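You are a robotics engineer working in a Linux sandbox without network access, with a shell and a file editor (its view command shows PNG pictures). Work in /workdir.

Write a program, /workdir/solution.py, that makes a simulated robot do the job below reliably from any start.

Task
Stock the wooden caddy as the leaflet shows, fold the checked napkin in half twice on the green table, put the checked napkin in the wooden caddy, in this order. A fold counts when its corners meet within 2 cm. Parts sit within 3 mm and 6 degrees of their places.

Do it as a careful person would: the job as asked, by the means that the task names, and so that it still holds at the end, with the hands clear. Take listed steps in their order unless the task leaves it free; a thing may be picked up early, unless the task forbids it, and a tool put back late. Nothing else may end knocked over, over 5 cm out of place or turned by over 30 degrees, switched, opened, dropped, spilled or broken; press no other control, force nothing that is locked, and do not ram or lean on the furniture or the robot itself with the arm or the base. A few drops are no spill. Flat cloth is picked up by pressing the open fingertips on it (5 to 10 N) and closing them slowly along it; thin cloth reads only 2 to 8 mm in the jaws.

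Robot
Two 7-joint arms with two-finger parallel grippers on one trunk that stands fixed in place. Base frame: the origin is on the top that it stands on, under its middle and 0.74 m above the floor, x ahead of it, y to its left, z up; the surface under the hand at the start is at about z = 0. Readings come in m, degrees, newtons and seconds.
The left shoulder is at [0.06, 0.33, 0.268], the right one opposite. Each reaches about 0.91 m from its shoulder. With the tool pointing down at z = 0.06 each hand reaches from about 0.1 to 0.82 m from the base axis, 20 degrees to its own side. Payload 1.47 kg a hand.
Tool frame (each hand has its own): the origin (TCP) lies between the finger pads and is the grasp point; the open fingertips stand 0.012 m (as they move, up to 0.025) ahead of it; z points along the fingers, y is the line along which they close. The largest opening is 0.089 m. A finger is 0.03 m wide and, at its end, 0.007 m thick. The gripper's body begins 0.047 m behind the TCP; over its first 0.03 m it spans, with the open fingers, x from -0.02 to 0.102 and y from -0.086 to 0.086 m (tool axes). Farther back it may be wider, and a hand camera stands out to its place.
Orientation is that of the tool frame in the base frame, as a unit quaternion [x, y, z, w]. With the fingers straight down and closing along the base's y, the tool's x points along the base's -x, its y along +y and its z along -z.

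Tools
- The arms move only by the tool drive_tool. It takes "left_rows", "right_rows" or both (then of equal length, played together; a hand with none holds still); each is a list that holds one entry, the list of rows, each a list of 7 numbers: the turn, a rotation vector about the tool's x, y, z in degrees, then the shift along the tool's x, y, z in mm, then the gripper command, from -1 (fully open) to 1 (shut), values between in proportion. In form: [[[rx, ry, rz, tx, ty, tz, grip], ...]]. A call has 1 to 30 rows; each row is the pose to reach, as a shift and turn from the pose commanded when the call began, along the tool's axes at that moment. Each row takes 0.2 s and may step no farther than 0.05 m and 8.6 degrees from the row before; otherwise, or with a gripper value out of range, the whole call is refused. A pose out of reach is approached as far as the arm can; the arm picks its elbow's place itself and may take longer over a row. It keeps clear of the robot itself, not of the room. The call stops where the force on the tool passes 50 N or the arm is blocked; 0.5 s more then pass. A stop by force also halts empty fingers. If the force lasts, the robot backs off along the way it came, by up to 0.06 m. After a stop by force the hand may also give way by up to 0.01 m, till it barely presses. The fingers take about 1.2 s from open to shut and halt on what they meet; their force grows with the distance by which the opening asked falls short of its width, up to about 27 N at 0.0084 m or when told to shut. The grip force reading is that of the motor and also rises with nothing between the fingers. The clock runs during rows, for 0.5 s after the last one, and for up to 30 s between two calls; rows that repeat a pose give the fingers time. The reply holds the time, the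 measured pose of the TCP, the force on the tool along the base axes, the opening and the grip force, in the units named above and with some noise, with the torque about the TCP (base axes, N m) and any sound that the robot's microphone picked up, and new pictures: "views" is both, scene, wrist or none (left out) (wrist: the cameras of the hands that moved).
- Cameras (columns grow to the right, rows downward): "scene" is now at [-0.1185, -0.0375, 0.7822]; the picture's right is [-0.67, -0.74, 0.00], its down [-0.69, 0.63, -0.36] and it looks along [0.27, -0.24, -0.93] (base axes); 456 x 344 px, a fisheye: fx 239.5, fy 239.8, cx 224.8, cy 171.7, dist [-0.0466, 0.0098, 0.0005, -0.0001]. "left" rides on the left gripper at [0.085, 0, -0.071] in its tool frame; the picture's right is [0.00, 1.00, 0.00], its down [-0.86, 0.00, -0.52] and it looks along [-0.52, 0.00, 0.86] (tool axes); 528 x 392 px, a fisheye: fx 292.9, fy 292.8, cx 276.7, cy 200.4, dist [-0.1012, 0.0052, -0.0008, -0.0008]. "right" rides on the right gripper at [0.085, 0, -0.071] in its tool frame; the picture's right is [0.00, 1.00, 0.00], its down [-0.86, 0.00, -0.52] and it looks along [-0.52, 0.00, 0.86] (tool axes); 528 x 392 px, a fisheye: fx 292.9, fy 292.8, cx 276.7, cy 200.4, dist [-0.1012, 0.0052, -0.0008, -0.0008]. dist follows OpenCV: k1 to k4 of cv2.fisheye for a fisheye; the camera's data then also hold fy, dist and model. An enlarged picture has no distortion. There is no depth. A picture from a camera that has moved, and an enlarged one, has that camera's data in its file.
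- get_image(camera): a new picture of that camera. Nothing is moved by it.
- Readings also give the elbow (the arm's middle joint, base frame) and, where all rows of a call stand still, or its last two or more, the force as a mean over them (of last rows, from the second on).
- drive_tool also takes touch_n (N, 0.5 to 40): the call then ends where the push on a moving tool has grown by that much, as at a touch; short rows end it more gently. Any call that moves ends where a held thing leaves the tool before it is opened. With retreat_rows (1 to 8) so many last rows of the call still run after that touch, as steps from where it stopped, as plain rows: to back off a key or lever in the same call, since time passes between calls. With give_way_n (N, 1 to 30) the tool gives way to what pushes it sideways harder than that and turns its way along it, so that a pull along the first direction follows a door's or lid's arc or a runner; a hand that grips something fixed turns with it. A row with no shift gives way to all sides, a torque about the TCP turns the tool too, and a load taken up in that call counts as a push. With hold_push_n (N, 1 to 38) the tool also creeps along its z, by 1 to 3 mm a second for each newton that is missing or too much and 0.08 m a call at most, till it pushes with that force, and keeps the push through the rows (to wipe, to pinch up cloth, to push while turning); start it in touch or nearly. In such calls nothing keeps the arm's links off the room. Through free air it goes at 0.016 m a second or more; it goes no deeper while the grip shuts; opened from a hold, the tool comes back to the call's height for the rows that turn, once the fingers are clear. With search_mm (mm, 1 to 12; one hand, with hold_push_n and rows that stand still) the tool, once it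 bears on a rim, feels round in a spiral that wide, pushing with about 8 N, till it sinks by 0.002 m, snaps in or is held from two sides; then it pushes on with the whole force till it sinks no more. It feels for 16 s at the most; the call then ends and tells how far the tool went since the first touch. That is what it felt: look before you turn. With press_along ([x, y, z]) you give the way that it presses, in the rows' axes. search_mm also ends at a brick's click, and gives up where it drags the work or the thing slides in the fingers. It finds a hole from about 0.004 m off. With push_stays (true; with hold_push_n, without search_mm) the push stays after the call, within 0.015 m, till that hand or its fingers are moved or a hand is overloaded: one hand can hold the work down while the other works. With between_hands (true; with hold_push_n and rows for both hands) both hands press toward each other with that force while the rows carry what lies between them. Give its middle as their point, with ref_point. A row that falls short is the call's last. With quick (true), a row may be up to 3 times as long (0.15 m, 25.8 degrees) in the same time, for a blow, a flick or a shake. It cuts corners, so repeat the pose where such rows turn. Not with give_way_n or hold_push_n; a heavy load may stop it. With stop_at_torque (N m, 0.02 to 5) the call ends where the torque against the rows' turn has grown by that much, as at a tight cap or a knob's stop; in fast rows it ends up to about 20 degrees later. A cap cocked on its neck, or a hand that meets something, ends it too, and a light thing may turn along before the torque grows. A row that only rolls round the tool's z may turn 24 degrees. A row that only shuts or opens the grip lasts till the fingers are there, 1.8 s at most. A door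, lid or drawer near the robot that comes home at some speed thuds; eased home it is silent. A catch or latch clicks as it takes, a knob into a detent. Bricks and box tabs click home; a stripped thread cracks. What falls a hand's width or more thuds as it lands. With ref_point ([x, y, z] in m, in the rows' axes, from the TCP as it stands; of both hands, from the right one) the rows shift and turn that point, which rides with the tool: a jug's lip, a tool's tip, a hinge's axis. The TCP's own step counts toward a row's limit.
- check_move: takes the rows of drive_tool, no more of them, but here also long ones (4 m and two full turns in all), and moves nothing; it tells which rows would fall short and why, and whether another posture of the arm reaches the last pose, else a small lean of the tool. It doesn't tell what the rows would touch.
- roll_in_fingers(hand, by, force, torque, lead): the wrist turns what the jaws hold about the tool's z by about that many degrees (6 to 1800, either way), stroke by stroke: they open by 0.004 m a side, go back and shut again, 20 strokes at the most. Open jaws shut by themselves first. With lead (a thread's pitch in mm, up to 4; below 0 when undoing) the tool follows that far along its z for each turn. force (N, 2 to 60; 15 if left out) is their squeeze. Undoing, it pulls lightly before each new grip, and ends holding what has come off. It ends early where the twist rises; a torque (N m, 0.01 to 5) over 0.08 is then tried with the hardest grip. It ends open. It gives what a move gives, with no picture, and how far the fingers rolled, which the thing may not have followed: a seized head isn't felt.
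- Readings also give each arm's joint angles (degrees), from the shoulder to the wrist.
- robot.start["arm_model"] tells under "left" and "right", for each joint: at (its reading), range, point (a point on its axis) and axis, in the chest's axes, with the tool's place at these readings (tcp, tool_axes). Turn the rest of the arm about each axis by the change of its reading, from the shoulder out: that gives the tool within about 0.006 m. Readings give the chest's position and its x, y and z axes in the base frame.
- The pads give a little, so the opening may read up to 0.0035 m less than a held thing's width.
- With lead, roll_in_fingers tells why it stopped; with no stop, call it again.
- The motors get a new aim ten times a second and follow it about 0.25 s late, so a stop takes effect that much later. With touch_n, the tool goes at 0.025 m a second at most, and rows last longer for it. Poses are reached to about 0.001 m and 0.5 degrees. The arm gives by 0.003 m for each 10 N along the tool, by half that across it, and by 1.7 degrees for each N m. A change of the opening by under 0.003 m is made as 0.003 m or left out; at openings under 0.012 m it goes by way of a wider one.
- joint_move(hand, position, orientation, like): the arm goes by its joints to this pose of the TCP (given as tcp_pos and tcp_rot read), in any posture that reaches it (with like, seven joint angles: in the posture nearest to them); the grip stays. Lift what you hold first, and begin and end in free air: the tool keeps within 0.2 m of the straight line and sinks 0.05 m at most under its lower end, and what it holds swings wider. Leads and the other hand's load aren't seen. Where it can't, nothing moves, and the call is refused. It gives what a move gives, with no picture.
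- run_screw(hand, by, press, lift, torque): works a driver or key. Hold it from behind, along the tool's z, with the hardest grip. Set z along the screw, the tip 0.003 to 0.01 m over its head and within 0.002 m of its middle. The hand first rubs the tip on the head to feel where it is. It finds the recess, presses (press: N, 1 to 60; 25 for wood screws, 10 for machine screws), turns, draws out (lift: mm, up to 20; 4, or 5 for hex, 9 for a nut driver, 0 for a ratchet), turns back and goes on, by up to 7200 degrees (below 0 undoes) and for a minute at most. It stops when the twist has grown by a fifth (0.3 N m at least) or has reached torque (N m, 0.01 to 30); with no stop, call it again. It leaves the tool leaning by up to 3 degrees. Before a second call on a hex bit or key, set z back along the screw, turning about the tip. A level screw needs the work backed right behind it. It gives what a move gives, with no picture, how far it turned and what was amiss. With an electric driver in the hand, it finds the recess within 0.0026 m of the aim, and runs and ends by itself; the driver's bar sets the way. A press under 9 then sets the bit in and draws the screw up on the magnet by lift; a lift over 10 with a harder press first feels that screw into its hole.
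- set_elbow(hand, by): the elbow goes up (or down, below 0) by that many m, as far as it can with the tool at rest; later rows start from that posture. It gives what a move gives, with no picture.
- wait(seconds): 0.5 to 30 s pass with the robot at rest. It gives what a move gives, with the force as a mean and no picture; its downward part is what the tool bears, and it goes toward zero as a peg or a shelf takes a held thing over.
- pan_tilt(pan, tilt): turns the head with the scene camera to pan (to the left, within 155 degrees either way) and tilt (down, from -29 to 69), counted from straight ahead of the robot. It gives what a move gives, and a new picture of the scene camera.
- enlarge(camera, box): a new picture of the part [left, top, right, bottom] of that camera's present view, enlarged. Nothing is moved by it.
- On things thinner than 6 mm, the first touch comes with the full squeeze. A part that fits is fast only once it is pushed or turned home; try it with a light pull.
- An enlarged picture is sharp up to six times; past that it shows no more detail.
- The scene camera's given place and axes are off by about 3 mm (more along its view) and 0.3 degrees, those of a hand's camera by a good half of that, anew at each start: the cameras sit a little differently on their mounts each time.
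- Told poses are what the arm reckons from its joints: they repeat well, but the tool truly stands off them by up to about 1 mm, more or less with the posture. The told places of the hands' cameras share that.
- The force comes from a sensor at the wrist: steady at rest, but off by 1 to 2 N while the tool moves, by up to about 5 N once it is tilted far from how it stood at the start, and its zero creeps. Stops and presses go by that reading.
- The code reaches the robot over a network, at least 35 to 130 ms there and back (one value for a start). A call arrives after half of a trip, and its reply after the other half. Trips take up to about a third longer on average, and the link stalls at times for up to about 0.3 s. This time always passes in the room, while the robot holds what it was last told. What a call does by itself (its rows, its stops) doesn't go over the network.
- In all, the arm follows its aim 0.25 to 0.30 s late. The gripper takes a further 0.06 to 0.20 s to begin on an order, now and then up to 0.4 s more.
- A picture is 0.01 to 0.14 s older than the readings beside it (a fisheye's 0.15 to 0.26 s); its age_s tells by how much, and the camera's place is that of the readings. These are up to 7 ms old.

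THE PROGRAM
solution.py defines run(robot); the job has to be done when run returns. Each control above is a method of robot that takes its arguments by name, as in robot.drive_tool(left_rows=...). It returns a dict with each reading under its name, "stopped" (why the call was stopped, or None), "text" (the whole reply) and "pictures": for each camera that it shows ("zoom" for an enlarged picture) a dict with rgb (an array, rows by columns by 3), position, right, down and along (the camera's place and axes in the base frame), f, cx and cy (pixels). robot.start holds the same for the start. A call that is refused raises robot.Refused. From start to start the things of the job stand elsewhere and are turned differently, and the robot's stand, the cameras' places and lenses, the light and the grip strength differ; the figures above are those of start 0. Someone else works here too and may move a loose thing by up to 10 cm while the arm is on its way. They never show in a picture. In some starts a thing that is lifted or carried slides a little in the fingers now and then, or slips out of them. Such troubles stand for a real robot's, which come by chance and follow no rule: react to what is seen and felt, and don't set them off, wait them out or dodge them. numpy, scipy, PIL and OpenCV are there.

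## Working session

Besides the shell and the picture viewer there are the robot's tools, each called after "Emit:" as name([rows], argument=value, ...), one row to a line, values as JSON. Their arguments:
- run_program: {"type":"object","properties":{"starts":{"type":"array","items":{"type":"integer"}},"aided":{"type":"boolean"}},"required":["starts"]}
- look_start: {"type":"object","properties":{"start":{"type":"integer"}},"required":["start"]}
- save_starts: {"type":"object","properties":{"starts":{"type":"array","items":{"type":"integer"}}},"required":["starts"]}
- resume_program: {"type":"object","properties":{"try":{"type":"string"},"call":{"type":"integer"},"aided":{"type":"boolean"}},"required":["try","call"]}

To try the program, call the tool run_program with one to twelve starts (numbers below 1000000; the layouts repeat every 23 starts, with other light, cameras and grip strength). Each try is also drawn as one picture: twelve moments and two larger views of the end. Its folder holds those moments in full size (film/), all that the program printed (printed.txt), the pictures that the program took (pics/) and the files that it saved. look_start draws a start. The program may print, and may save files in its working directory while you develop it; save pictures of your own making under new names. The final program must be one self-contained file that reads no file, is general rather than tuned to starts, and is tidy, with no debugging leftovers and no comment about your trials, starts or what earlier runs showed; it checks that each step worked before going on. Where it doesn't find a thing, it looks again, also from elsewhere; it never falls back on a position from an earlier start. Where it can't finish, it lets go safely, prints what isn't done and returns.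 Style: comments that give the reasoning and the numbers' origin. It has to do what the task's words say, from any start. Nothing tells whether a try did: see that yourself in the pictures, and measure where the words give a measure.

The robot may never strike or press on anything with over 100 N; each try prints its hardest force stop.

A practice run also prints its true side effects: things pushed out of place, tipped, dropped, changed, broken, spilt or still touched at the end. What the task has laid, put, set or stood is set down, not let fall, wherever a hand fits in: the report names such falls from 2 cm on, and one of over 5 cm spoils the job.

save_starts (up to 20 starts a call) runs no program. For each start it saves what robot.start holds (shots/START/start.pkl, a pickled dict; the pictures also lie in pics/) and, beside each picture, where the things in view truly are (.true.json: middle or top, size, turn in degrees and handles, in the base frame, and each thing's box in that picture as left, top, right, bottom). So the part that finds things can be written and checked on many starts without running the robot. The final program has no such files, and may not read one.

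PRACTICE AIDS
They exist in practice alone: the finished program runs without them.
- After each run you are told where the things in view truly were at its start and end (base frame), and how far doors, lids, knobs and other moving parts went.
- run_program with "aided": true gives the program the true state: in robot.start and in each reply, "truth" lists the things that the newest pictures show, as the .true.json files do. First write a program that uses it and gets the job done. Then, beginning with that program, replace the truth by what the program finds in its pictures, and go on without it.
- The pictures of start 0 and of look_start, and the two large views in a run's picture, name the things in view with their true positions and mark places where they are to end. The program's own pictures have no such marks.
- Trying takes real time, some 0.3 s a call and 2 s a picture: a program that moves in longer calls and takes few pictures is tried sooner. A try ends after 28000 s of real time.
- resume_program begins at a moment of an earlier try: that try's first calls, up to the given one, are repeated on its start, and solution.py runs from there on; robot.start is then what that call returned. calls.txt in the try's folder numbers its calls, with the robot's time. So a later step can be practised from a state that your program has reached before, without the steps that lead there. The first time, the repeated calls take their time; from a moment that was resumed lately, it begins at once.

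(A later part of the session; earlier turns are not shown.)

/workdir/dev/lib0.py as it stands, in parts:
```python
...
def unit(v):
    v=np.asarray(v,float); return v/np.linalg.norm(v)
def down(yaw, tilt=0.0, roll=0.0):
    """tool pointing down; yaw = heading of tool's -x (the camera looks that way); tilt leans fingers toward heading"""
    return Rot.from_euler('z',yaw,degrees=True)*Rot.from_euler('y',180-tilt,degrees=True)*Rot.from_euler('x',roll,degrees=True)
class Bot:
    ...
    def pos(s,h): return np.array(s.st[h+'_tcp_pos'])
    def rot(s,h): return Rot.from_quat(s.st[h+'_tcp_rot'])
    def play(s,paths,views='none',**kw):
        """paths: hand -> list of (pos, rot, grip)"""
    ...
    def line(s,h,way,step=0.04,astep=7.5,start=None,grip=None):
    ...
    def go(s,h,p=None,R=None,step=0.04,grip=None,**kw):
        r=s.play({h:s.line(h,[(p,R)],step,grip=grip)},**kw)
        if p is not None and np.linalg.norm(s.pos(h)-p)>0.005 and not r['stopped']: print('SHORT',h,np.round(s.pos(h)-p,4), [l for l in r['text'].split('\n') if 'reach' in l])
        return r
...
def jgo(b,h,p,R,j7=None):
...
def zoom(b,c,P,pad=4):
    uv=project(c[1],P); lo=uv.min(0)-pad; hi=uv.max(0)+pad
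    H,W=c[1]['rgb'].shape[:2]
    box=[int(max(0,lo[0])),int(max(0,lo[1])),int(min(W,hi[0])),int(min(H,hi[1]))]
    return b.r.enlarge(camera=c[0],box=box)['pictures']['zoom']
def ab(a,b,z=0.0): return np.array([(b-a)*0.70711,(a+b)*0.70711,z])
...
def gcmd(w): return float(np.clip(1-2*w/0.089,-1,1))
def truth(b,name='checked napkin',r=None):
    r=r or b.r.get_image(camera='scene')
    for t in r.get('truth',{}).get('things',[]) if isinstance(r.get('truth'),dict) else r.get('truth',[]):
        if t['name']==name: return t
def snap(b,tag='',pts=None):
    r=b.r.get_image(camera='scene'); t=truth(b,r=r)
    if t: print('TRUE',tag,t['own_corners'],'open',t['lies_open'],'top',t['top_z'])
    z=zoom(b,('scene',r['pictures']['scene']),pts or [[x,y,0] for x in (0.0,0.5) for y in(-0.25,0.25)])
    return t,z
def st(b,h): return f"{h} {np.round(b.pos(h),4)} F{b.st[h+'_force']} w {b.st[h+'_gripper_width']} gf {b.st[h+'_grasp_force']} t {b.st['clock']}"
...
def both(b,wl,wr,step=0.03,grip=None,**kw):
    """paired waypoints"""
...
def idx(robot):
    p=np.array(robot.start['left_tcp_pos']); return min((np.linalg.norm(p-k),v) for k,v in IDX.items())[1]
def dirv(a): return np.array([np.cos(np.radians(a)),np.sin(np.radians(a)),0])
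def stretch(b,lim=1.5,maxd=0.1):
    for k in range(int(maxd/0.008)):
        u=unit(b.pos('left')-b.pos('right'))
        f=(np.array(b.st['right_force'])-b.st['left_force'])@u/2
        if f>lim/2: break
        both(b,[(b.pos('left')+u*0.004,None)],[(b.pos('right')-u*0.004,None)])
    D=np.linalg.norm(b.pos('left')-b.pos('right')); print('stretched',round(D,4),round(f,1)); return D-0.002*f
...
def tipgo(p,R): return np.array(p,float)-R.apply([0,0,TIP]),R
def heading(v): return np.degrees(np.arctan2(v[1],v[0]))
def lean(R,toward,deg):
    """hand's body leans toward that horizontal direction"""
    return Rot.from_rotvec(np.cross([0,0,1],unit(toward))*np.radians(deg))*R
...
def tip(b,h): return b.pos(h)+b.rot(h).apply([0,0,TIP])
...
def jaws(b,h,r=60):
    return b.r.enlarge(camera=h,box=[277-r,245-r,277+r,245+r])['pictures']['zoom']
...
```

```bash
cd /workdir; cat dev/e1.py; cat tmp/u.py tmp/mont.py tmp/v.sh; cat shots/0/pics/000_scene.true.json | head -c 5000
```

```text
import re
def run(robot):
    b=Bot(robot)
    b.go('right',[0.45,-0.45,0.40],grip=gcmd(0.04))
    jgo(b,'right',[0.42,-0.32,0.25],down(160)); b.go('left',b.pos('left'),grip=gcmd(0.04))
    for name,u,m in (('alongA',UA,ab(-0.27,0.12,0.08)),('alongB',UB,ab(-0.1,0.27,0.08)),('alongB',UB,ab(-0.33,0.27,0.08))):
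        for yl,yr in ((180,0),(180,180)):
            Rl=down(heading(u)+yl); Rr=down(heading(u)+yr)
            try:
                jgo(b,'left',ab(-0.2,0.22,0.15)+u*0.17,Rl); jgo(b,'right',ab(-0.2,0.22,0.15)-u*0.17,Rr)
            except robot.Refused as e: print('refused',e); continue
            for ll,lr in ((0,0),(20,0),(0,20),(35,0)):
                L=lean(Rl,u,ll); Q=lean(Rr,-u,lr)
                P={'left':b.line('left',[tipgo(m+u*0.11,L)],0.02),'right':b.line('right',[tipgo(m-u*0.11,Q)],0.02)}; b.play(P)
                P={'left':b.line('left',[tipgo(m+u*0.045,L)],0.005),'right':b.line('right',[tipgo(m-u*0.045,Q)],0.005)}; r=b.play(P)
                print(name,np.round(m,2),'yaws',yl,yr,'leans',ll,lr,'gap',round(np.linalg.norm(tip(b,'left')-tip(b,'right')),3),re.findall(r'row \d+: ([^;]*);',r['text'])[:1],b.st['left_joint angles'][6],b.st['right_joint angles'][6])
            b.play({'left':b.line('left',[tipgo(m+u*0.15+[0,0,0.06],Rl)]),'right':b.line('right',[tipgo(m-u*0.15+[0,0,0.06],Rr)])})
exec(open('dev/lib0.py').read())
import json,glob,sys,os
sys.path.insert(0,'tmp')
from mont import mont
np.set_printoptions(precision=4,suppress=True,linewidth=150)
def load(f):
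    c=json.load(open(f[:-4]+'.json')); c={k:(np.array(v) if isinstance(v,list) else v) for k,v in c.items()}
    c['rgb']=cv2.imread(f)[...,::-1].copy(); return c
def ortho_ab(c,a0,a1,b0,b1,z=0.001,res=0.001):
    A,B=np.meshgrid(np.arange(a1,a0,-res),np.arange(b1,b0,-res))
    P=np.stack([(B-A)*0.70711,(A+B)*0.70711,np.full_like(A,z)],-1)
    uv=project(c,P).astype(np.float32)
    return cv2.remap(c['rgb'],uv[...,0],uv[...,1],cv2.INTER_CUBIC)
def toab(p): p=np.array(p); return np.stack([(p[...,1]-p[...,0])*0.70711,(p[...,0]+p[...,1])*0.70711],-1)
import sys,cv2,numpy as np
def mont(files,out,cols=4,scale=1.0,labels=None):
    ims=[cv2.imread(f) if isinstance(f,str) else f for f in files]
    ims=[cv2.resize(i,None,fx=scale,fy=scale,interpolation=cv2.INTER_CUBIC if scale>1 else cv2.INTER_AREA) for i in ims]
    h=max(i.shape[0] for i in ims);w=max(i.shape[1] for i in ims)
    rows=(len(ims)+cols-1)//cols
    M=np.zeros((rows*h,cols*w,3),np.uint8)
    for k,i in enumerate(ims):
        i=i.copy()
        cv2.putText(i,str(labels[k] if labels else k),(5,18),0,0.6,(0,255,255),2)
        M[k//cols*h:k//cols*h+i.shape[0],k%cols*w:k%cols*w+i.shape[1]]=i
    cv2.imwrite(out,M)
if __name__=='__main__':
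    mont(sys.argv[4:],sys.argv[1],int(sys.argv[2]),float(sys.argv[3]),[f.split('/')[-1][:-4] for f in sys.argv[4:]])
#!/bin/bash
# usage: v.sh cols scale regex nruns
date
python3 tmp/mont.py tmp/a.png ${1:-4} ${2:-0.8} $(for d in $(ls -d runs/*/ | sort | tail -${4:-1}); do ls $d/pics/*.png | grep -E "${3:-zoom|left|right}" | grep -v /000_; done)
{"time_s": 0.0, "things": [{"name": "white shaker", "centre": [0.717, -0.297, 0.048], "size": [0.03, 0.03, 0.079], "yaw": 135.0, "tilt": 0, "foot_top_z": [0.008, 0.087], "box": [138, 61, 150, 78]}, {"name": "black shaker", "centre": [0.674, -0.419, 0.048], "size": [0.03, 0.03, 0.079], "yaw": 135.0, "tilt": 0, "foot_top_z": [0.008, 0.087], "box": [165, 52, 175, 68]}, {"name": "red sauce bottle", "centre": [0.552, -0.462, 0.055], "size": [0.03, 0.03, 0.093], "yaw": 135.0, "tilt": 0, "foot_top_z": [0.008, 0.101], "box": [188, 57, 198, 75]}, {"name": "green sauce bottle", "centre": [0.729, -0.364, 0.055], "size": [0.03, 0.03, 0.093], "yaw": 135.0, "tilt": 0, "foot_top_z": [0.008, 0.101], "box": [148, 50, 158, 69]}, {"name": "orange sauce bottle", "centre": [0.607, -0.407, 0.055], "size": [0.03, 0.03, 0.093], "yaw": 135.0, "tilt": 0, "foot_top_z": [0.008, 0.101], "box": [171, 57, 182, 76]}, {"name": "ranch bottle", "centre": [0.662, -0.352, 0.055], "size": [0.03, 0.03, 0.093], "yaw": 135.0, "tilt": 0, "foot_top_z": [0.008, 0.101], "box": [154, 58, 166, 76]}, {"name": "lime juice bottle", "centre": [0.619, -0.474, 0.055], "size": [0.03, 0.03, 0.093], "yaw": 135.0, "tilt": 0, "foot_top_z": [0.008, 0.101], "box": [182, 49, 191, 67]}, {"name": "checked napkin", "centre": [0.194, 0.027, 0.014], "corners": [[0.306, 0.03, 0.016], [0.168, 0.155, 0.001], [0.054, 0.047, 0.023], [0.12, -0.092, 0.001]], "top_z": 0.052, "own_corners": [[0.247, 0.031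, 0.001], [0.231, -0.056, 0.004], [0.12, -0.092, 0.001], [0.168, 0.155, 0.001]], "lies_open": 0.35, "box": [124, 174, 191, 241]}, {"name": "green table", "top": [0.214, -0.26, 0.0], "size": [1.21, 0.815], "yaw": 135.0}, {"name": "wooden caddy", "top": [0.508, -0.227, 0.006], "size": [0.27, 0.232], "yaw": 135.0}, {"name": "table caddy leaflet", "centre": [0.249, -0.608, 0.133], "size": [0.42, 0.193, 0.265], "yaw": 127.0, "tilt": 0, "foot_top_z": [0.0, 0.265], "box": [262, 68, 295, 140]}, {"name": "wooden caddy", "centre": [0.486, -0.249, 0.015], "size": [0.29, 0.315, 0.03], "yaw": 135.0, "tilt": 0, "foot_top_z": [0.0, 0.03], "box": [120, 77, 205, 141]}, {"name": "bottle board", "centre": [0.654, -0.4, 0.004], "size": [0.1, 0.29, 0.008], "yaw": 135.0, "tilt": 0, "foot_top_z": [0.0, 0.008], "box": [140, 60, 201, 81]}]}
```

View /workdir/start0/pics/000_scene.png

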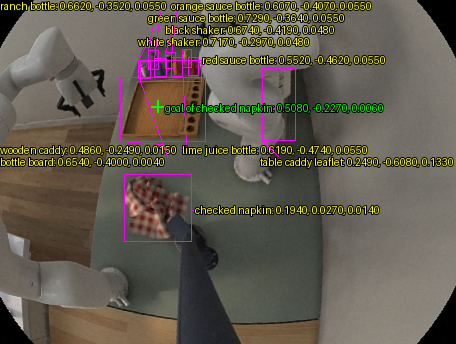

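```bash
cd /workdir; ls runs/005_start0/pics/*.png runs/004_start0/pics/*.png; cat runs/005_start0/calls.txt | head -40; cat runs/008_start0/calls.txt | head -30
```

```text
runs/004_start0/pics/000_left.png
runs/004_start0/pics/000_right.png
runs/004_start0/pics/000_scene.png
runs/004_start0/pics/003_right.png
runs/004_start0/pics/004_zoom.png
runs/004_start0/pics/007_right.png
runs/004_start0/pics/008_zoom.png
runs/004_start0/pics/009_zoom.png
runs/004_start0/pics/011_right.png
runs/004_start0/pics/013_left.png
runs/004_start0/pics/015_left.png
runs/004_start0/pics/015_scene.png
runs/004_start0/pics/016_scene.png
runs/004_start0/pics/017_zoom.png
runs/005_start0/pics/000_left.png
runs/005_start0/pics/000_right.png
runs/005_start0/pics/000_scene.png
runs/005_start0/pics/005_right.png
runs/005_start0/pics/006_zoom.png
runs/005_start0/pics/007_zoom.png
runs/005_start0/pics/008_zoom.png
runs/005_start0/pics/010_right.png
runs/005_start0/pics/011_zoom.png
runs/005_start0/pics/012_zoom.png
runs/005_start0/pics/014_right.png
runs/005_start0/pics/015_zoom.png
runs/005_start0/pics/018_right.png
runs/005_start0/pics/019_zoom.png
runs/005_start0/pics/021_scene.png
runs/005_start0/pics/022_zoom.png
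runs/005_start0/pics/024_left.png
runs/005_start0/pics/025_zoom.png
1 3.1 s joint_move
2 4.5 s drive_tool
3 9.1 s joint_move
4 9.1 s get_image
5 9.2 s enlarge
6 9.3 s enlarge
7 9.3 s enlarge
8 11.3 s joint_move
9 11.4 s get_image
10 11.5 s enlarge
11 11.5 s enlarge
12 13.0 s joint_move
13 13.1 s get_image
14 13.1 s enlarge
15 15.4 s joint_move
16 15.5 s get_image
17 15.5 s enlarge
18 17.6 s joint_move
19 19.2 s pan_tilt
20 19.2 s enlarge
21 21.4 s joint_move
22 21.4 s get_image
23 21.5 s enlarge
1 4.2 s joint_move
2 5.6 s drive_tool
3 8.9 s joint_move
4 10.5 s pan_tilt
5 12.7 s drive_tool
6 14.8 s drive_tool
7 19.6 s drive_tool
8 20.4 s drive_tool
9 20.4 s get_image
10 23.2 s drive_tool
11 25.4 s drive_tool
12 29.5 s drive_tool
13 30.3 s drive_tool
14 30.3 s get_image
15 33.7 s drive_tool
16 33.8 s get_image
17 33.8 s enlarge
18 39.8 s drive_tool
19 41.8 s drive_tool
20 46.1 s drive_tool
21 46.1 s get_image
22 46.2 s enlarge
```

```bash
cd /workdir; python3 tmp/mont.py tmp/a.png 4 0.9 $(ls runs/005_start0/pics/*.png | grep -v /000_ | head -12)
```

```text
(no output)
```

View /workdir/tmp/a.png

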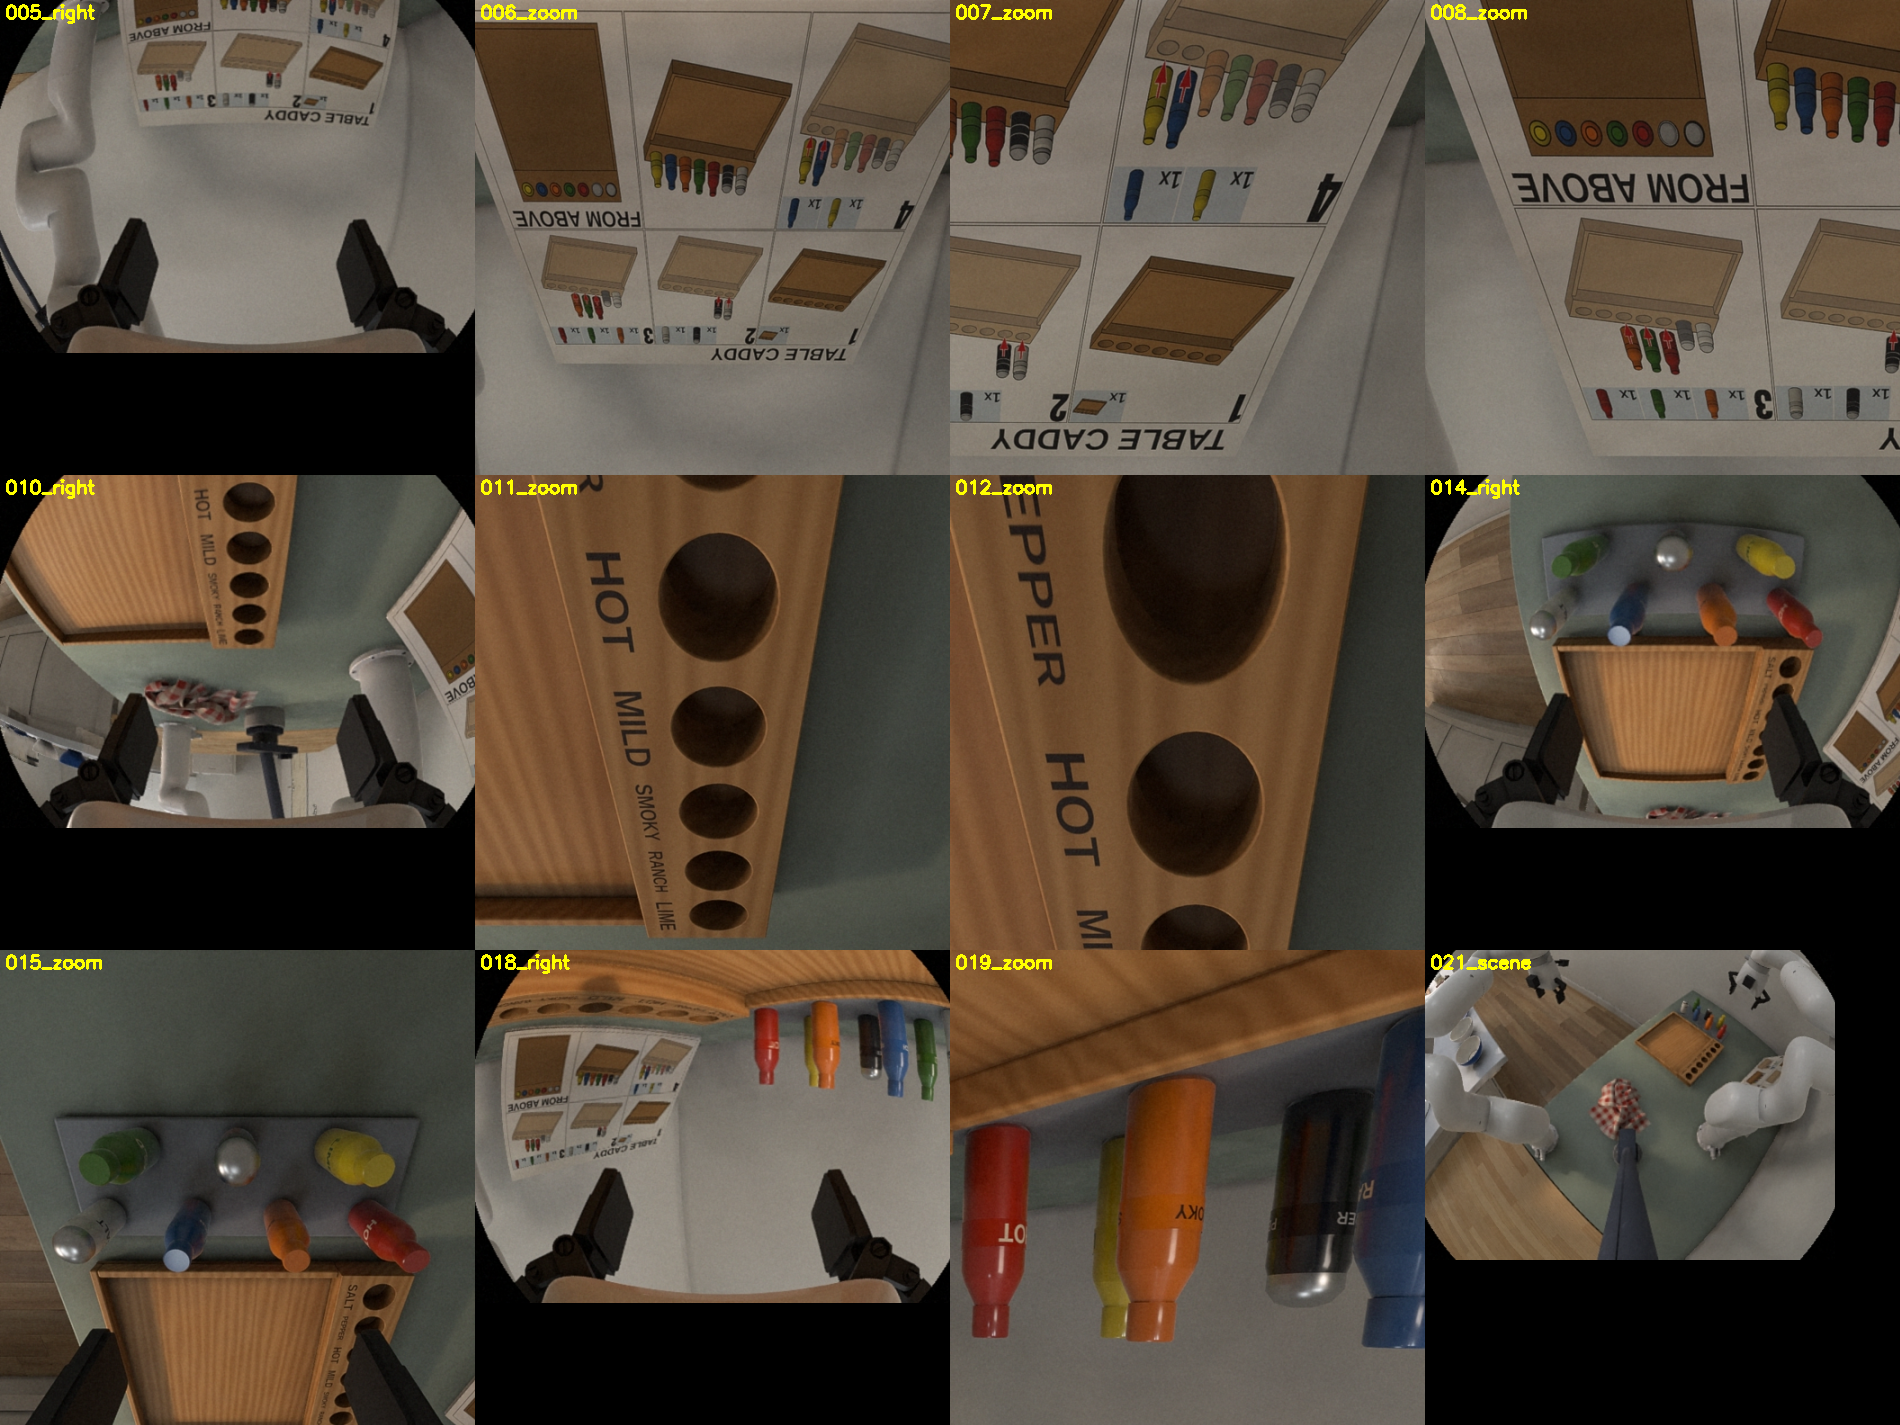

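```bash
cd /workdir; cat >> dev/lib0.py <<'E'
def pinch5(b,h,edge,out,R,e=0.03,gap=0.008,push=7,bias=2.0,lift=0.0,pin=1.0,dw=0.0036,film=0):
    w=e+gap; edge=np.array([edge[0],edge[1],0.0]); p=edge+out*(gap-w/2); R=lean(R,out,bias)
    b.play({h:b.line(h,[tipgo(p+[0,0,0.05],R),tipgo(p+[0,0,0.016],R),tipgo(p+[0,0,0.006],R)],grip=gcmd(w))})
    q=(b.pos(h),b.rot(h))
    r=b.play({h:[(*q,gcmd(w))]*8},hold_push_n=push)
    s0=f"{np.round(1000*(tip(b,h)-p),1)} F{b.st[h+'_force']} T{b.st[h+'_wrist_torque']}"
    q,Q=(b.pos(h),b.rot(h))
    ws=list(np.linspace(w,0.013,int((w-0.013)/dw)+1))[1:]
    rows=[(q-out*pin*(w-x)/2,Q,gcmd(x)) for x in ws]+[(q-out*pin*(w-0.003)/2,Q,gcmd(0.013))]
    if film:
        jaws(b,h)
        n=len(rows); cuts=[0,n//3,2*n//3,n]
        for i in range(3):
            dz=b.pos(h)[2]-q[2]
            b.play({h:[(x+[0,0,dz],y,g) for x,y,g in rows[cuts[i]:cuts[i+1]]]},hold_push_n=push); jaws(b,h)
    else: r=b.play({h:rows},hold_push_n=push)
    r=b.play({h:[(b.pos(h),b.rot(h),1)]})
    if film: jaws(b,h)
    if lift: b.go(h,b.pos(h)+[0,0,lift])
    if film: jaws(b,h)
    print('pinch',h,s0,'w',b.st[h+'_gripper_width'],b.st[h+'_grasp_force'],r['stopped'] or '')
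    return b.st[h+'_gripper_width']>0.0005
def toab(p): p=np.array(p); return np.stack([(p[...,1]-p[...,0])*0.70711,(p[...,0]+p[...,1])*0.70711],-1)
E
cat > dev/e1.py <<'E'
def run(robot):
    b=Bot(robot)
    t,z=snap(b); C=np.array(t['own_corners']); print(np.round(toab(C),3))
    # far hem 0-1, right hand, several places along the hem
    far=np.argsort(-toab(C)[:,1])[:2]; far=far[np.argsort(toab(C[far])[:,0])]
    A,B=C[far]; u=unit((B-A)*[1,1,0]); out=np.cross(u,[0,0,1]); 
    if out@UB<0: out=-out
    for s,kw in ((0.03,dict(e=0.035,bias=2)),(0.12,dict(e=0.035,bias=5)),(0.21,dict(e=0.045,bias=2))):
        pinch5(b,'right',A+u*s,out,down(heading(u)),lift=0.03,film=1,**kw)
        b.go('right',b.pos('right')+out*0.015-[0,0,0.02])
        b.play({'right':[(b.pos('right'),b.rot('right'),gcmd(0.04))]})
        b.go('right',b.pos('right')+[0,0,0.05])
    b.go('right',[0.42,-0.32,0.22])
    t,z=snap(b)
E
cat dev/lib0.py dev/e1.py > solution.py
```

```text
(no output)
```

Emit:
resume_program(try="runs/008_start0", call=20, aided=true)

```text
start 0: the program ran to its end; ended at 97 s after 53 calls; force stops 0; side effects: none; picture: runs/014_start0/film.png
truly, at the start (base frame, m): white shaker middle [0.717, -0.297, 0.048], turned 135.0 degrees; black shaker middle [0.674, -0.419, 0.048], turned 135.0 degrees; red sauce bottle middle [0.552, -0.462, 0.055], turned 135.0 degrees; green sauce bottle middle [0.729, -0.364, 0.055], turned 135.0 degrees; orange sauce bottle middle [0.607, -0.407, 0.055], turned 135.0 degrees; ranch bottle middle [0.662, -0.352, 0.055], turned 135.0 degrees; lime juice bottle middle [0.619, -0.474, 0.055], turned 135.0 degrees; checked napkin middle [0.194, 0.027, 0.014], its own corners [[0.247, 0.031, 0.001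], [0.231, -0.056, 0.004], [0.12, -0.092, 0.001], [0.168, 0.155, 0.001]], 35% lying open; green table top [0.214, -0.26, 0.0], turned 135.0 degrees; wooden caddy top [0.508, -0.227, 0.006], turned 135.0 degrees; table caddy leaflet middle [0.249, -0.608, 0.133], turned 127.0 degrees; wooden caddy middle [0.486, -0.249, 0.015], turned 135.0 degrees; bottle board middle [0.654, -0.4, 0.004], turned 135.0 degrees
truly, at the end (base frame, m): white shaker middle [0.717, -0.297, 0.048], turned 135.0 degrees; black shaker middle [0.674, -0.419, 0.048], turned 135.0 degrees; red sauce bottle middle [0.552, -0.462, 0.055], turned 135.0 degrees; green sauce bottle middle [0.729, -0.364, 0.055], turned 135.0 degrees; orange sauce bottle middle [0.607, -0.407, 0.055], turned 135.0 degrees; ranch bottle middle [0.662, -0.352, 0.055], turned 135.0 degrees; lime juice bottle middle [0.619, -0.474, 0.055], turned 135.0 degrees; checked napkin middle [0.266, 0.004, 0.002], its own corners [[0.28, 0.236, 0.004], [0.496, 0.0, 0.001], [0.263, -0.22, 0.001], [0.054, 0.011, 0.001]], 94% lying open; green table top [0.214, -0.26, 0.0], turned 135.0 degrees; wooden caddy top [0.508, -0.227, 0.006], turned 135.0 degrees; wooden caddy middle [0.486, -0.249, 0.015], turned 135.0 degrees; bottle board middle [0.654, -0.4, 0.004], turned 135.0 degrees; table caddy leaflet middle [0.249, -0.608, 0.133], turned 127.0 degrees; soup bowl middle [0.368, 0.679, 0.194], turned -135.0 degrees
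TRUE  [[0.274, 0.239, 0.012], [0.493, -0.008, 0.001], [0.265, -0.217, 0.001], [0.053, 0.011, 0.001]] open 0.96 top 0.013
[[-0.025  0.363]
 [-0.354  0.343]
 [-0.341  0.034]
 [-0.03   0.045]]
SHORT right [-0.0018 -0.0008 -0.0049] []
pinch right [1.3 1.4 0.1] F[-0.4, -0.2, 6.2] T[0.08, 0.01, 0.0] w 0.0021 26.6 
SHORT right [-0.002  -0.0026 -0.005 ] []
pinch right [1.7 1.7 0.9] F[1.0, 0.2, 6.4] T[0.17, -0.13, -0.01] w 0.0021 26.7 
SHORT right [-0.0013 -0.0026 -0.0044] []
pinch right [ 1.1  1.1 -1.6] F[0.8, -0.6, 7.4] T[0.08, 0.0, -0.02] w 0.0024 5.4 
TRUE  [[0.28, 0.236, 0.004], [0.496, 0.0, 0.001], [0.263, -0.22, 0.001], [0.054, 0.011, 0.001]] open 0.94 top 0.017
```

```bash
cd /workdir; d=$(ls -d runs/*/ | sort | tail -1); echo $d; ls $d/pics/*zoom.png | wc -l; python3 tmp/mont.py tmp/a.png 6 0.55 $(ls $d/pics/*zoom.png | tail -19) $(ls $d/pics/*zoom.png | tail -20 | head -1)
```

```text
runs/014_start0/
20
```

View /workdir/tmp/a.png

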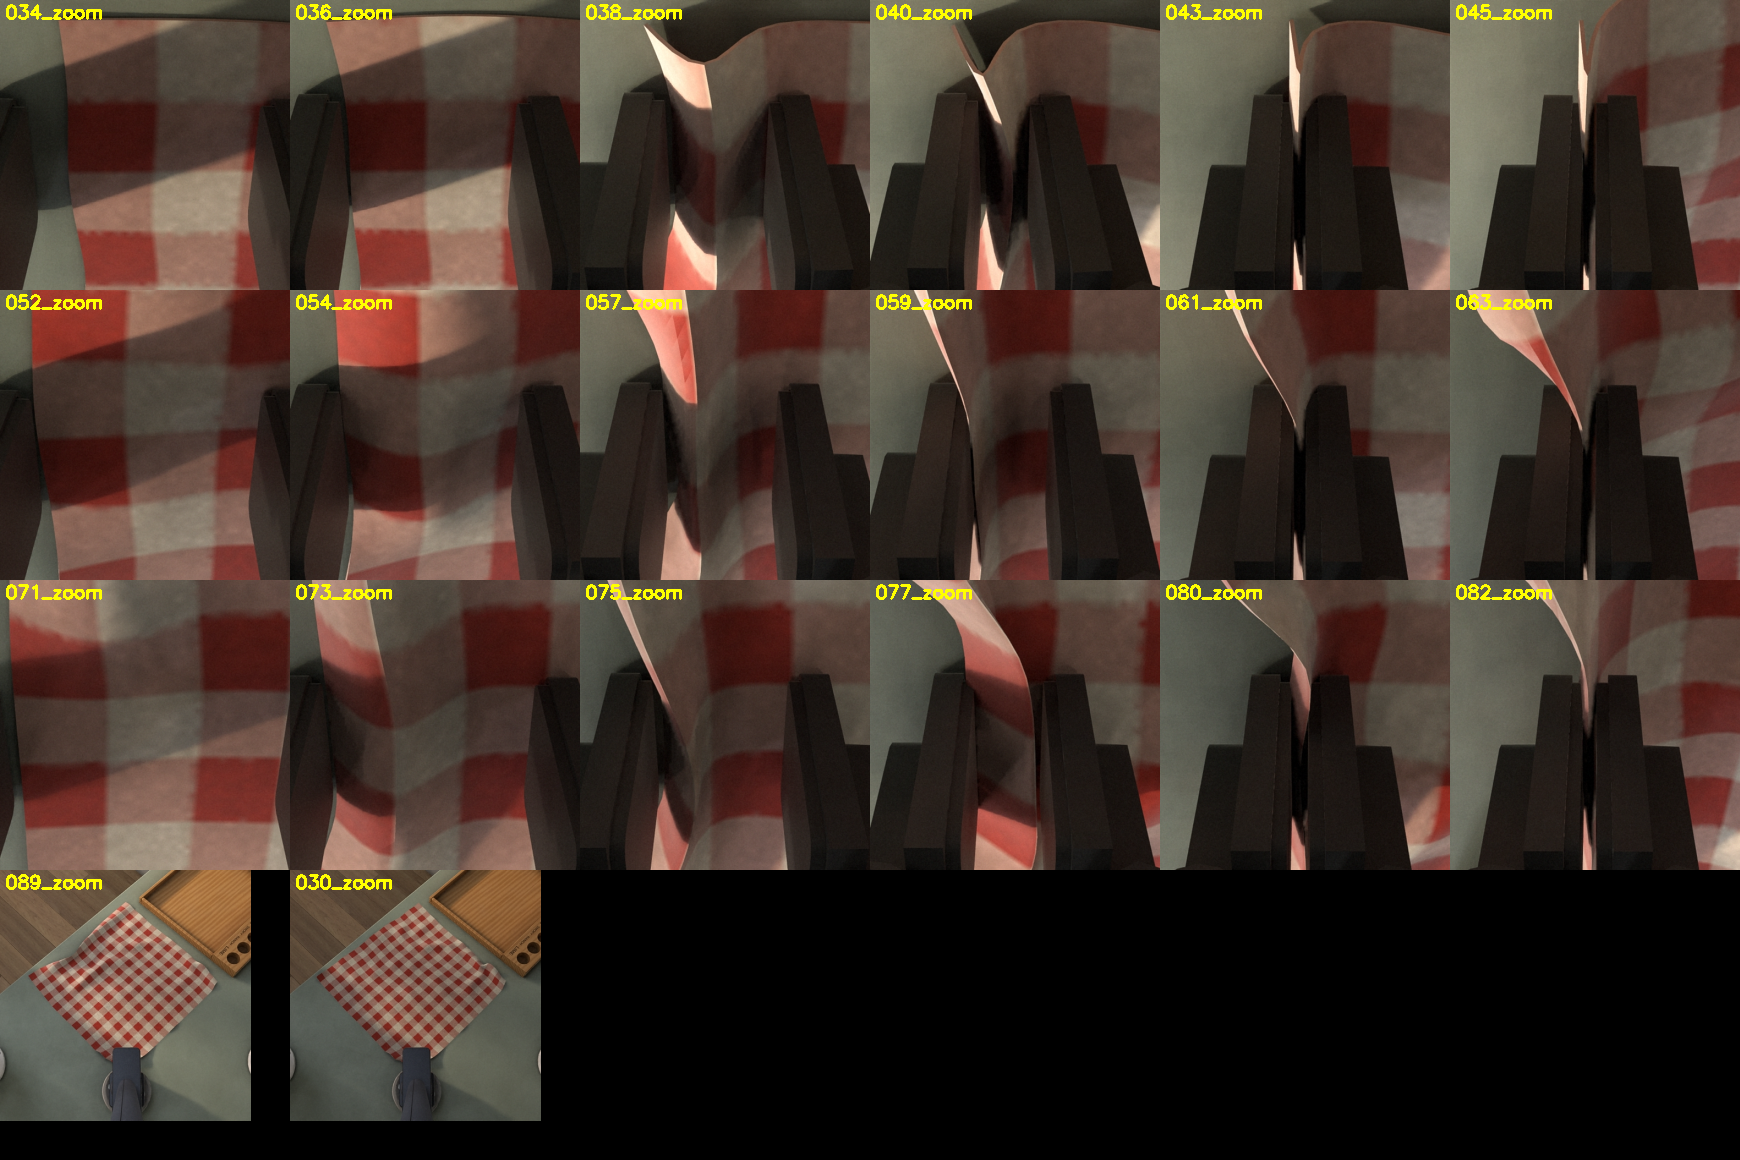

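```bash
cd /workdir; python3 tmp/mont.py tmp/a.png 3 1.2 runs/005_start0/pics/022_zoom.png runs/005_start0/pics/024_left.png runs/005_start0/pics/025_zoom.png
```

```text
(no output)
```

View /workdir/tmp/a.png

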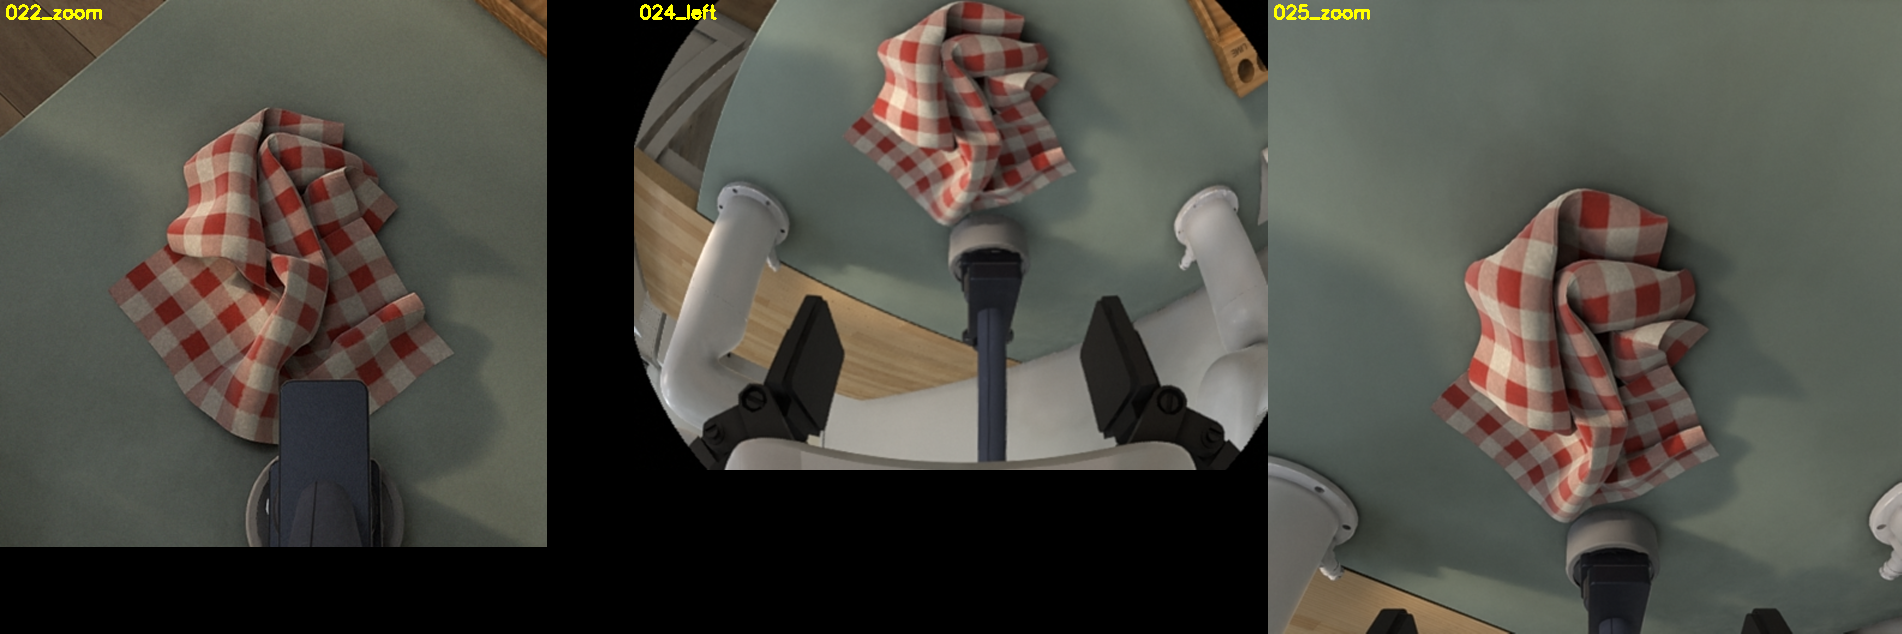

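```bash
cd /workdir; cat >> dev/lib0.py <<'E'
def corners(b,tag=''):
    r=b.r.get_image(camera='scene'); t=truth(b,r=r); C=np.array(t['own_corners'])
    z=zoom(b,('scene',r['pictures']['scene']),[ab(a,bb) for a in (-0.38,0.02) for bb in(0.08,0.34)] if tag!='tray' else [ab(a,bb) for a in (-0.68,-0.35) for bb in(0.02,0.34)])
    print(tag,'ab',np.round(1000*toab(C)).astype(int).tolist(),'z',np.round(1000*C[:,2]).astype(int).tolist(),'open',t['lies_open'],'top',t['top_z'],{f'{i}{j}':int(1000*np.linalg.norm(C[i]-C[j])) for i in range(4) for j in range(i) if np.linalg.norm(C[i]-C[j])<0.12})
    return C*[1,1,0]
def tips(b,ways,step=0.03,**kw):
    return both(b,[tipgo(*w) for w in ways['left']],[tipgo(*w) for w in ways['right']],step=step,**kw)
def release(b,hs,out,w=0.04,shift=1.0):
    """open; the inner finger stays"""
    P={}
    for h in hs:
        p,R=b.pos(h),b.rot(h); o=out[h] if isinstance(out,dict) else out
        P[h]=[(p+o*shift*x/2,R,gcmd(x)) for x in np.linspace(0.013,w,5)]
        P[h]+=[P[h][-1]]*2
    b.play(P)
def fold1(b,e=0.026,inset=0.015,a0=-0.185,b0=0.13,zr=0.006):
    jgo(b,'left',[0.22,0.16,0.2],down(49))
    b.go('right',[0.45,-0.45,0.40])
    jgo(b,'right',[0.25,-0.15,0.2],down(125))
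    b.r.pan_tilt(pan=0,tilt=69)
    C=np.array(truth(b)['own_corners'])*[1,1,0]
    ok=pinch5(b,'left',C[3]+inset*dirv(229),dirv(139),down(49),e=e,lift=0.02); jaws(b,'left')
    ok&=pinch5(b,'right',C[2]+inset*dirv(125),dirv(215),down(125),e=e,lift=0.02); jaws(b,'right')
    if not ok: return False
    tips(b,{'left':[([0.2,0.13,0.12],down(75)),([0.24,0.135,0.25],down(90)),(ab(a0+0.135,b0,0.38),down(135))],'right':[([0.17,-0.1,0.12],down(110)),([0.2,-0.135,0.25],down(100)),(ab(a0-0.135,b0,0.38),down(135))]})
    D=stretch(b)
    R=down(135)
    W=[(b0,0.34),(b0+0.01,0.315),(b0+0.07,0.245),(b0+0.2,0.125)]
    tips(b,{h:[(ab(a0+s*D/2,x,z),R) for x,z in W] for h,s in(('left',1),('right',-1))})
    C=corners(b,'laid')
    u=unit(C[0]-C[1]); back=np.cross(u,[0,0,1]); back*=np.sign(back@UB); m=(C[0]+C[1])/2; R=down(heading(u))
    W=[(0.15,0.13),(0.09,0.10),(0.05,0.06),(e-0.002,0.02),(e-0.002,zr)]
    tips(b,{h:[(m+u*s*D/2+back*x+[0,0,z],R) for x,z in W] for h,s in(('left',1),('right',-1))},step=0.02)
    jaws(b,'right')
    release(b,['left','right'],-back)
    park(b)
    return True
def park(b):
    both(b,[(b.pos('left')+[0,0,0.08],None),([0.36,0.3,0.22],down(180))],[(b.pos('right')+[0,0,0.08],None),([0.42,-0.32,0.22],down(180))])
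E
cat > dev/e1.py <<'E'
def run(robot):
    b=Bot(robot); k=idx(robot)
    if not fold1(b,e=[0.026,0.022,0.03,0.026][k%4],zr=[0.006,0.006,0.006,0.012][k%4]): return
    C=corners(b,'fold1')
E
cat dev/lib0.py dev/e1.py > solution.py
```

```text
(no output)
```

Emit:
run_program(starts=[0,1,2,3], aided=true)

```text
start 0: the program ran to its end; ended at 29 s after 17 calls; force stops 0; side effects: none; picture: runs/015_start0/film.png
truly, at the start (base frame, m): white shaker middle [0.717, -0.297, 0.048], turned 135.0 degrees; black shaker middle [0.674, -0.419, 0.048], turned 135.0 degrees; red sauce bottle middle [0.552, -0.462, 0.055], turned 135.0 degrees; green sauce bottle middle [0.729, -0.364, 0.055], turned 135.0 degrees; orange sauce bottle middle [0.607, -0.407, 0.055], turned 135.0 degrees; ranch bottle middle [0.662, -0.352, 0.055], turned 135.0 degrees; lime juice bottle middle [0.619, -0.474, 0.055], turned 135.0 degrees; checked napkin middle [0.194, 0.027, 0.014], its own corners [[0.247, 0.031, 0.001], [0.231, -0.056, 0.004], [0.12, -0.092, 0.001], [0.168, 0.155, 0.001]], 35% lying open; green table top [0.214, -0.26, 0.0], turned 135.0 degrees; wooden caddy top [0.508, -0.227, 0.006], turned 135.0 degrees; table caddy leaflet middle [0.249, -0.608, 0.133], turned 127.0 degrees; wooden caddy middle [0.486, -0.249, 0.015], turned 135.0 degrees; bottle board middle [0.654, -0.4, 0.004], turned 135.0 degrees
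truly, at the end (base frame, m): white shaker middle [0.717, -0.297, 0.048], turned 135.0 degrees; black shaker middle [0.674, -0.419, 0.048], turned 135.0 degrees; red sauce bottle middle [0.552, -0.462, 0.055], turned 135.0 degrees; green sauce bottle middle [0.729, -0.364, 0.055], turned 135.0 degrees; orange sauce bottle middle [0.607, -0.407, 0.055], turned 135.0 degrees; ranch bottle middle [0.662, -0.352, 0.055], turned 135.0 degrees; lime juice bottle middle [0.619, -0.474, 0.055], turned 135.0 degrees; checked napkin middle [0.195, 0.03, 0.014], its own corners [[0.247, 0.031, 0.001], [0.23, -0.055, 0.002], [0.108, -0.088, 0.001], [0.195, 0.153, 0.001]], 35% lying open; green table top [0.214, -0.26, 0.0], turned 135.0 degrees; wooden caddy top [0.508, -0.227, 0.006], turned 135.0 degrees; wooden caddy middle [0.486, -0.249, 0.015], turned 135.0 degrees
pinch left [ 0.6 -0.6  0.2] F[-1.7, 0.0, 5.9] T[0.03, 0.12, -0.01] w 0.0 0.0 
pinch right [0.3 1.3 2. ] F[-0.6, -1.4, 6.7] T[-0.03, 0.03, 0.01] w 0.0 21.9

start 1: the program ran to its end; ended at 30 s after 17 calls; force stops 0; side effects: napkin is still touched; picture: runs/015_start1/film.png
truly, at the start (base frame, m): white shaker middle [0.717, -0.297, 0.048], turned 135.0 degrees; black shaker middle [0.674, -0.419, 0.048], turned 135.0 degrees; red sauce bottle middle [0.552, -0.462, 0.055], turned 135.0 degrees; green sauce bottle middle [0.729, -0.364, 0.055], turned 135.0 degrees; orange sauce bottle middle [0.607, -0.407, 0.055], turned 135.0 degrees; ranch bottle middle [0.662, -0.352, 0.055], turned 135.0 degrees; lime juice bottle middle [0.619, -0.474, 0.055], turned 135.0 degrees; checked napkin middle [0.194, 0.027, 0.014], its own corners [[0.247, 0.031, 0.001], [0.231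, -0.056, 0.004], [0.12, -0.092, 0.001], [0.168, 0.155, 0.001]], 35% lying open; green table top [0.214, -0.26, 0.0], turned 135.0 degrees; wooden caddy top [0.508, -0.227, 0.006], turned 135.0 degrees; table caddy leaflet middle [0.346, -0.633, 0.133], turned 123.0 degrees; wooden caddy middle [0.486, -0.249, 0.015], turned 135.0 degrees
truly, at the end (base frame, m): white shaker middle [0.717, -0.297, 0.048], turned 135.0 degrees; black shaker middle [0.674, -0.419, 0.048], turned 135.0 degrees; red sauce bottle middle [0.552, -0.462, 0.055], turned 135.0 degrees; green sauce bottle middle [0.729, -0.364, 0.055], turned 135.0 degrees; orange sauce bottle middle [0.607, -0.407, 0.055], turned 135.0 degrees; ranch bottle middle [0.662, -0.352, 0.055], turned 135.0 degrees; lime juice bottle middle [0.619, -0.474, 0.055], turned 135.0 degrees; checked napkin middle [0.195, 0.028, 0.015], its own corners [[0.247, 0.031, 0.001], [0.23, -0.055, 0.003], [0.137, -0.074, 0.009], [0.185, 0.146, 0.001]], 33% lying open; green table top [0.214, -0.26, 0.0], turned 135.0 degrees; wooden caddy top [0.508, -0.227, 0.006], turned 135.0 degrees; wooden caddy middle [0.486, -0.249, 0.015], turned 135.0 degrees
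stopped: stopped in row 1 (left hand): the held thing left the tool; the commanded pose is now the measured one
pinch left [ 0.4 -0.3  0.4] F[-1.3, -0.1, 6.5] T[0.05, 0.03, -0.01] w 0.0 22.7 
pinch right [0.5 0.5 0.5] F[-0.9, -0.5, 6.4] T[-0.13, 0.02, -0.01] w 0.0015 27.6

start 2: the program ran to its end; ended at 32 s after 17 calls; force stops 0; side effects: napkin is still touched; picture: runs/015_start2/film.png
truly, at the start (base frame, m): white shaker middle [0.717, -0.297, 0.048], turned 135.0 degrees; black shaker middle [0.674, -0.419, 0.048], turned 135.0 degrees; red sauce bottle middle [0.552, -0.462, 0.055], turned 135.0 degrees; green sauce bottle middle [0.729, -0.364, 0.055], turned 135.0 degrees; orange sauce bottle middle [0.607, -0.407, 0.055], turned 135.0 degrees; ranch bottle middle [0.662, -0.352, 0.055], turned 135.0 degrees; lime juice bottle middle [0.619, -0.474, 0.055], turned 135.0 degrees; checked napkin middle [0.194, 0.027, 0.014], its own corners [[0.247, 0.031, 0.001], [0.231, -0.056, 0.004], [0.12, -0.092, 0.001], [0.168, 0.155, 0.001]], 35% lying open; green table top [0.214, -0.26, 0.0], turned 135.0 degrees; wooden caddy top [0.508, -0.227, 0.006], turned 135.0 degrees; table caddy leaflet middle [0.263, -0.629, 0.133], turned 122.0 degrees; wooden caddy middle [0.486, -0.249, 0.015], turned 135.0 degrees
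truly, at the end (base frame, m): white shaker middle [0.717, -0.297, 0.048], turned 135.0 degrees; black shaker middle [0.674, -0.419, 0.048], turned 135.0 degrees; red sauce bottle middle [0.552, -0.462, 0.055], turned 135.0 degrees; green sauce bottle middle [0.729, -0.364, 0.055], turned 135.0 degrees; orange sauce bottle middle [0.607, -0.407, 0.055], turned 135.0 degrees; ranch bottle middle [0.662, -0.352, 0.055], turned 135.0 degrees; lime juice bottle middle [0.619, -0.474, 0.055], turned 135.0 degrees; checked napkin middle [0.192, 0.029, 0.015], its own corners [[0.247, 0.031, 0.001], [0.23, -0.055, 0.003], [0.116, -0.078, 0.001], [0.17, 0.152, 0.001]], 34% lying open; green table top [0.214, -0.26, 0.0], turned 135.0 degrees; wooden caddy top [0.508, -0.227, 0.006], turned 135.0 degrees; wooden caddy middle [0.486, -0.249, 0.015], turned 135.0 degrees
pinch left [0.1 0.1 0.1] F[-2.1, 0.2, 6.6] T[0.09, 0.15, 0.02] w 0.0 0.0 
pinch right [1.5 0.9 1.3] F[-0.5, 0.3, 5.5] T[0.0, 0.13, -0.02] w 0.002 27.8

start 3: the program ran to its end; ended at 25 s after 17 calls; force stops 0; side effects: napkin is still touched; picture: runs/015_start3/film.png
truly, at the start (base frame, m): white shaker middle [0.717, -0.297, 0.048], turned 135.0 degrees; black shaker middle [0.674, -0.419, 0.048], turned 135.0 degrees; red sauce bottle middle [0.552, -0.462, 0.055], turned 135.0 degrees; green sauce bottle middle [0.729, -0.364, 0.055], turned 135.0 degrees; orange sauce bottle middle [0.607, -0.407, 0.055], turned 135.0 degrees; ranch bottle middle [0.662, -0.352, 0.055], turned 135.0 degrees; lime juice bottle middle [0.619, -0.474, 0.055], turned 135.0 degrees; checked napkin middle [0.194, 0.027, 0.014], its own corners [[0.247, 0.031, 0.001], [0.231, -0.055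, 0.004], [0.12, -0.092, 0.001], [0.168, 0.155, 0.001]], 35% lying open; green table top [0.214, -0.26, 0.0], turned 135.0 degrees; wooden caddy top [0.508, -0.227, 0.006], turned 135.0 degrees; table caddy leaflet middle [0.335, -0.607, 0.133], turned 139.0 degrees; wooden caddy middle [0.486, -0.249, 0.015], turned 135.0 degrees
truly, at the end (base frame, m): white shaker middle [0.717, -0.297, 0.048], turned 135.0 degrees; black shaker middle [0.674, -0.419, 0.048], turned 135.0 degrees; red sauce bottle middle [0.552, -0.462, 0.055], turned 135.0 degrees; green sauce bottle middle [0.729, -0.364, 0.055], turned 135.0 degrees; orange sauce bottle middle [0.607, -0.407, 0.055], turned 135.0 degrees; ranch bottle middle [0.662, -0.352, 0.055], turned 135.0 degrees; lime juice bottle middle [0.619, -0.474, 0.055], turned 135.0 degrees; checked napkin middle [0.195, 0.028, 0.015], its own corners [[0.247, 0.031, 0.001], [0.23, -0.055, 0.003], [0.139, -0.078, 0.019], [0.186, 0.15, 0.001]], 33% lying open; green table top [0.214, -0.26, 0.0], turned 135.0 degrees; wooden caddy top [0.508, -0.227, 0.006], turned 135.0 degrees; wooden caddy middle [0.486, -0.249, 0.015], turned 135.0 degrees
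pinch left [-0.4 -0.8  0.4] F[-0.8, 2.6, 7.4] T[0.13, 0.04, 0.01] w 0.0 23.1 
pinch right [-0.6  1.2  0.5] F[-0.7, -3.0, 7.0] T[-0.08, 0.0, 0.01] w 0.002 28.1
```

```bash
cd /workdir; tmp/v.sh 5 0.65 zoom 4
```

```text
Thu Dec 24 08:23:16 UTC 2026
```

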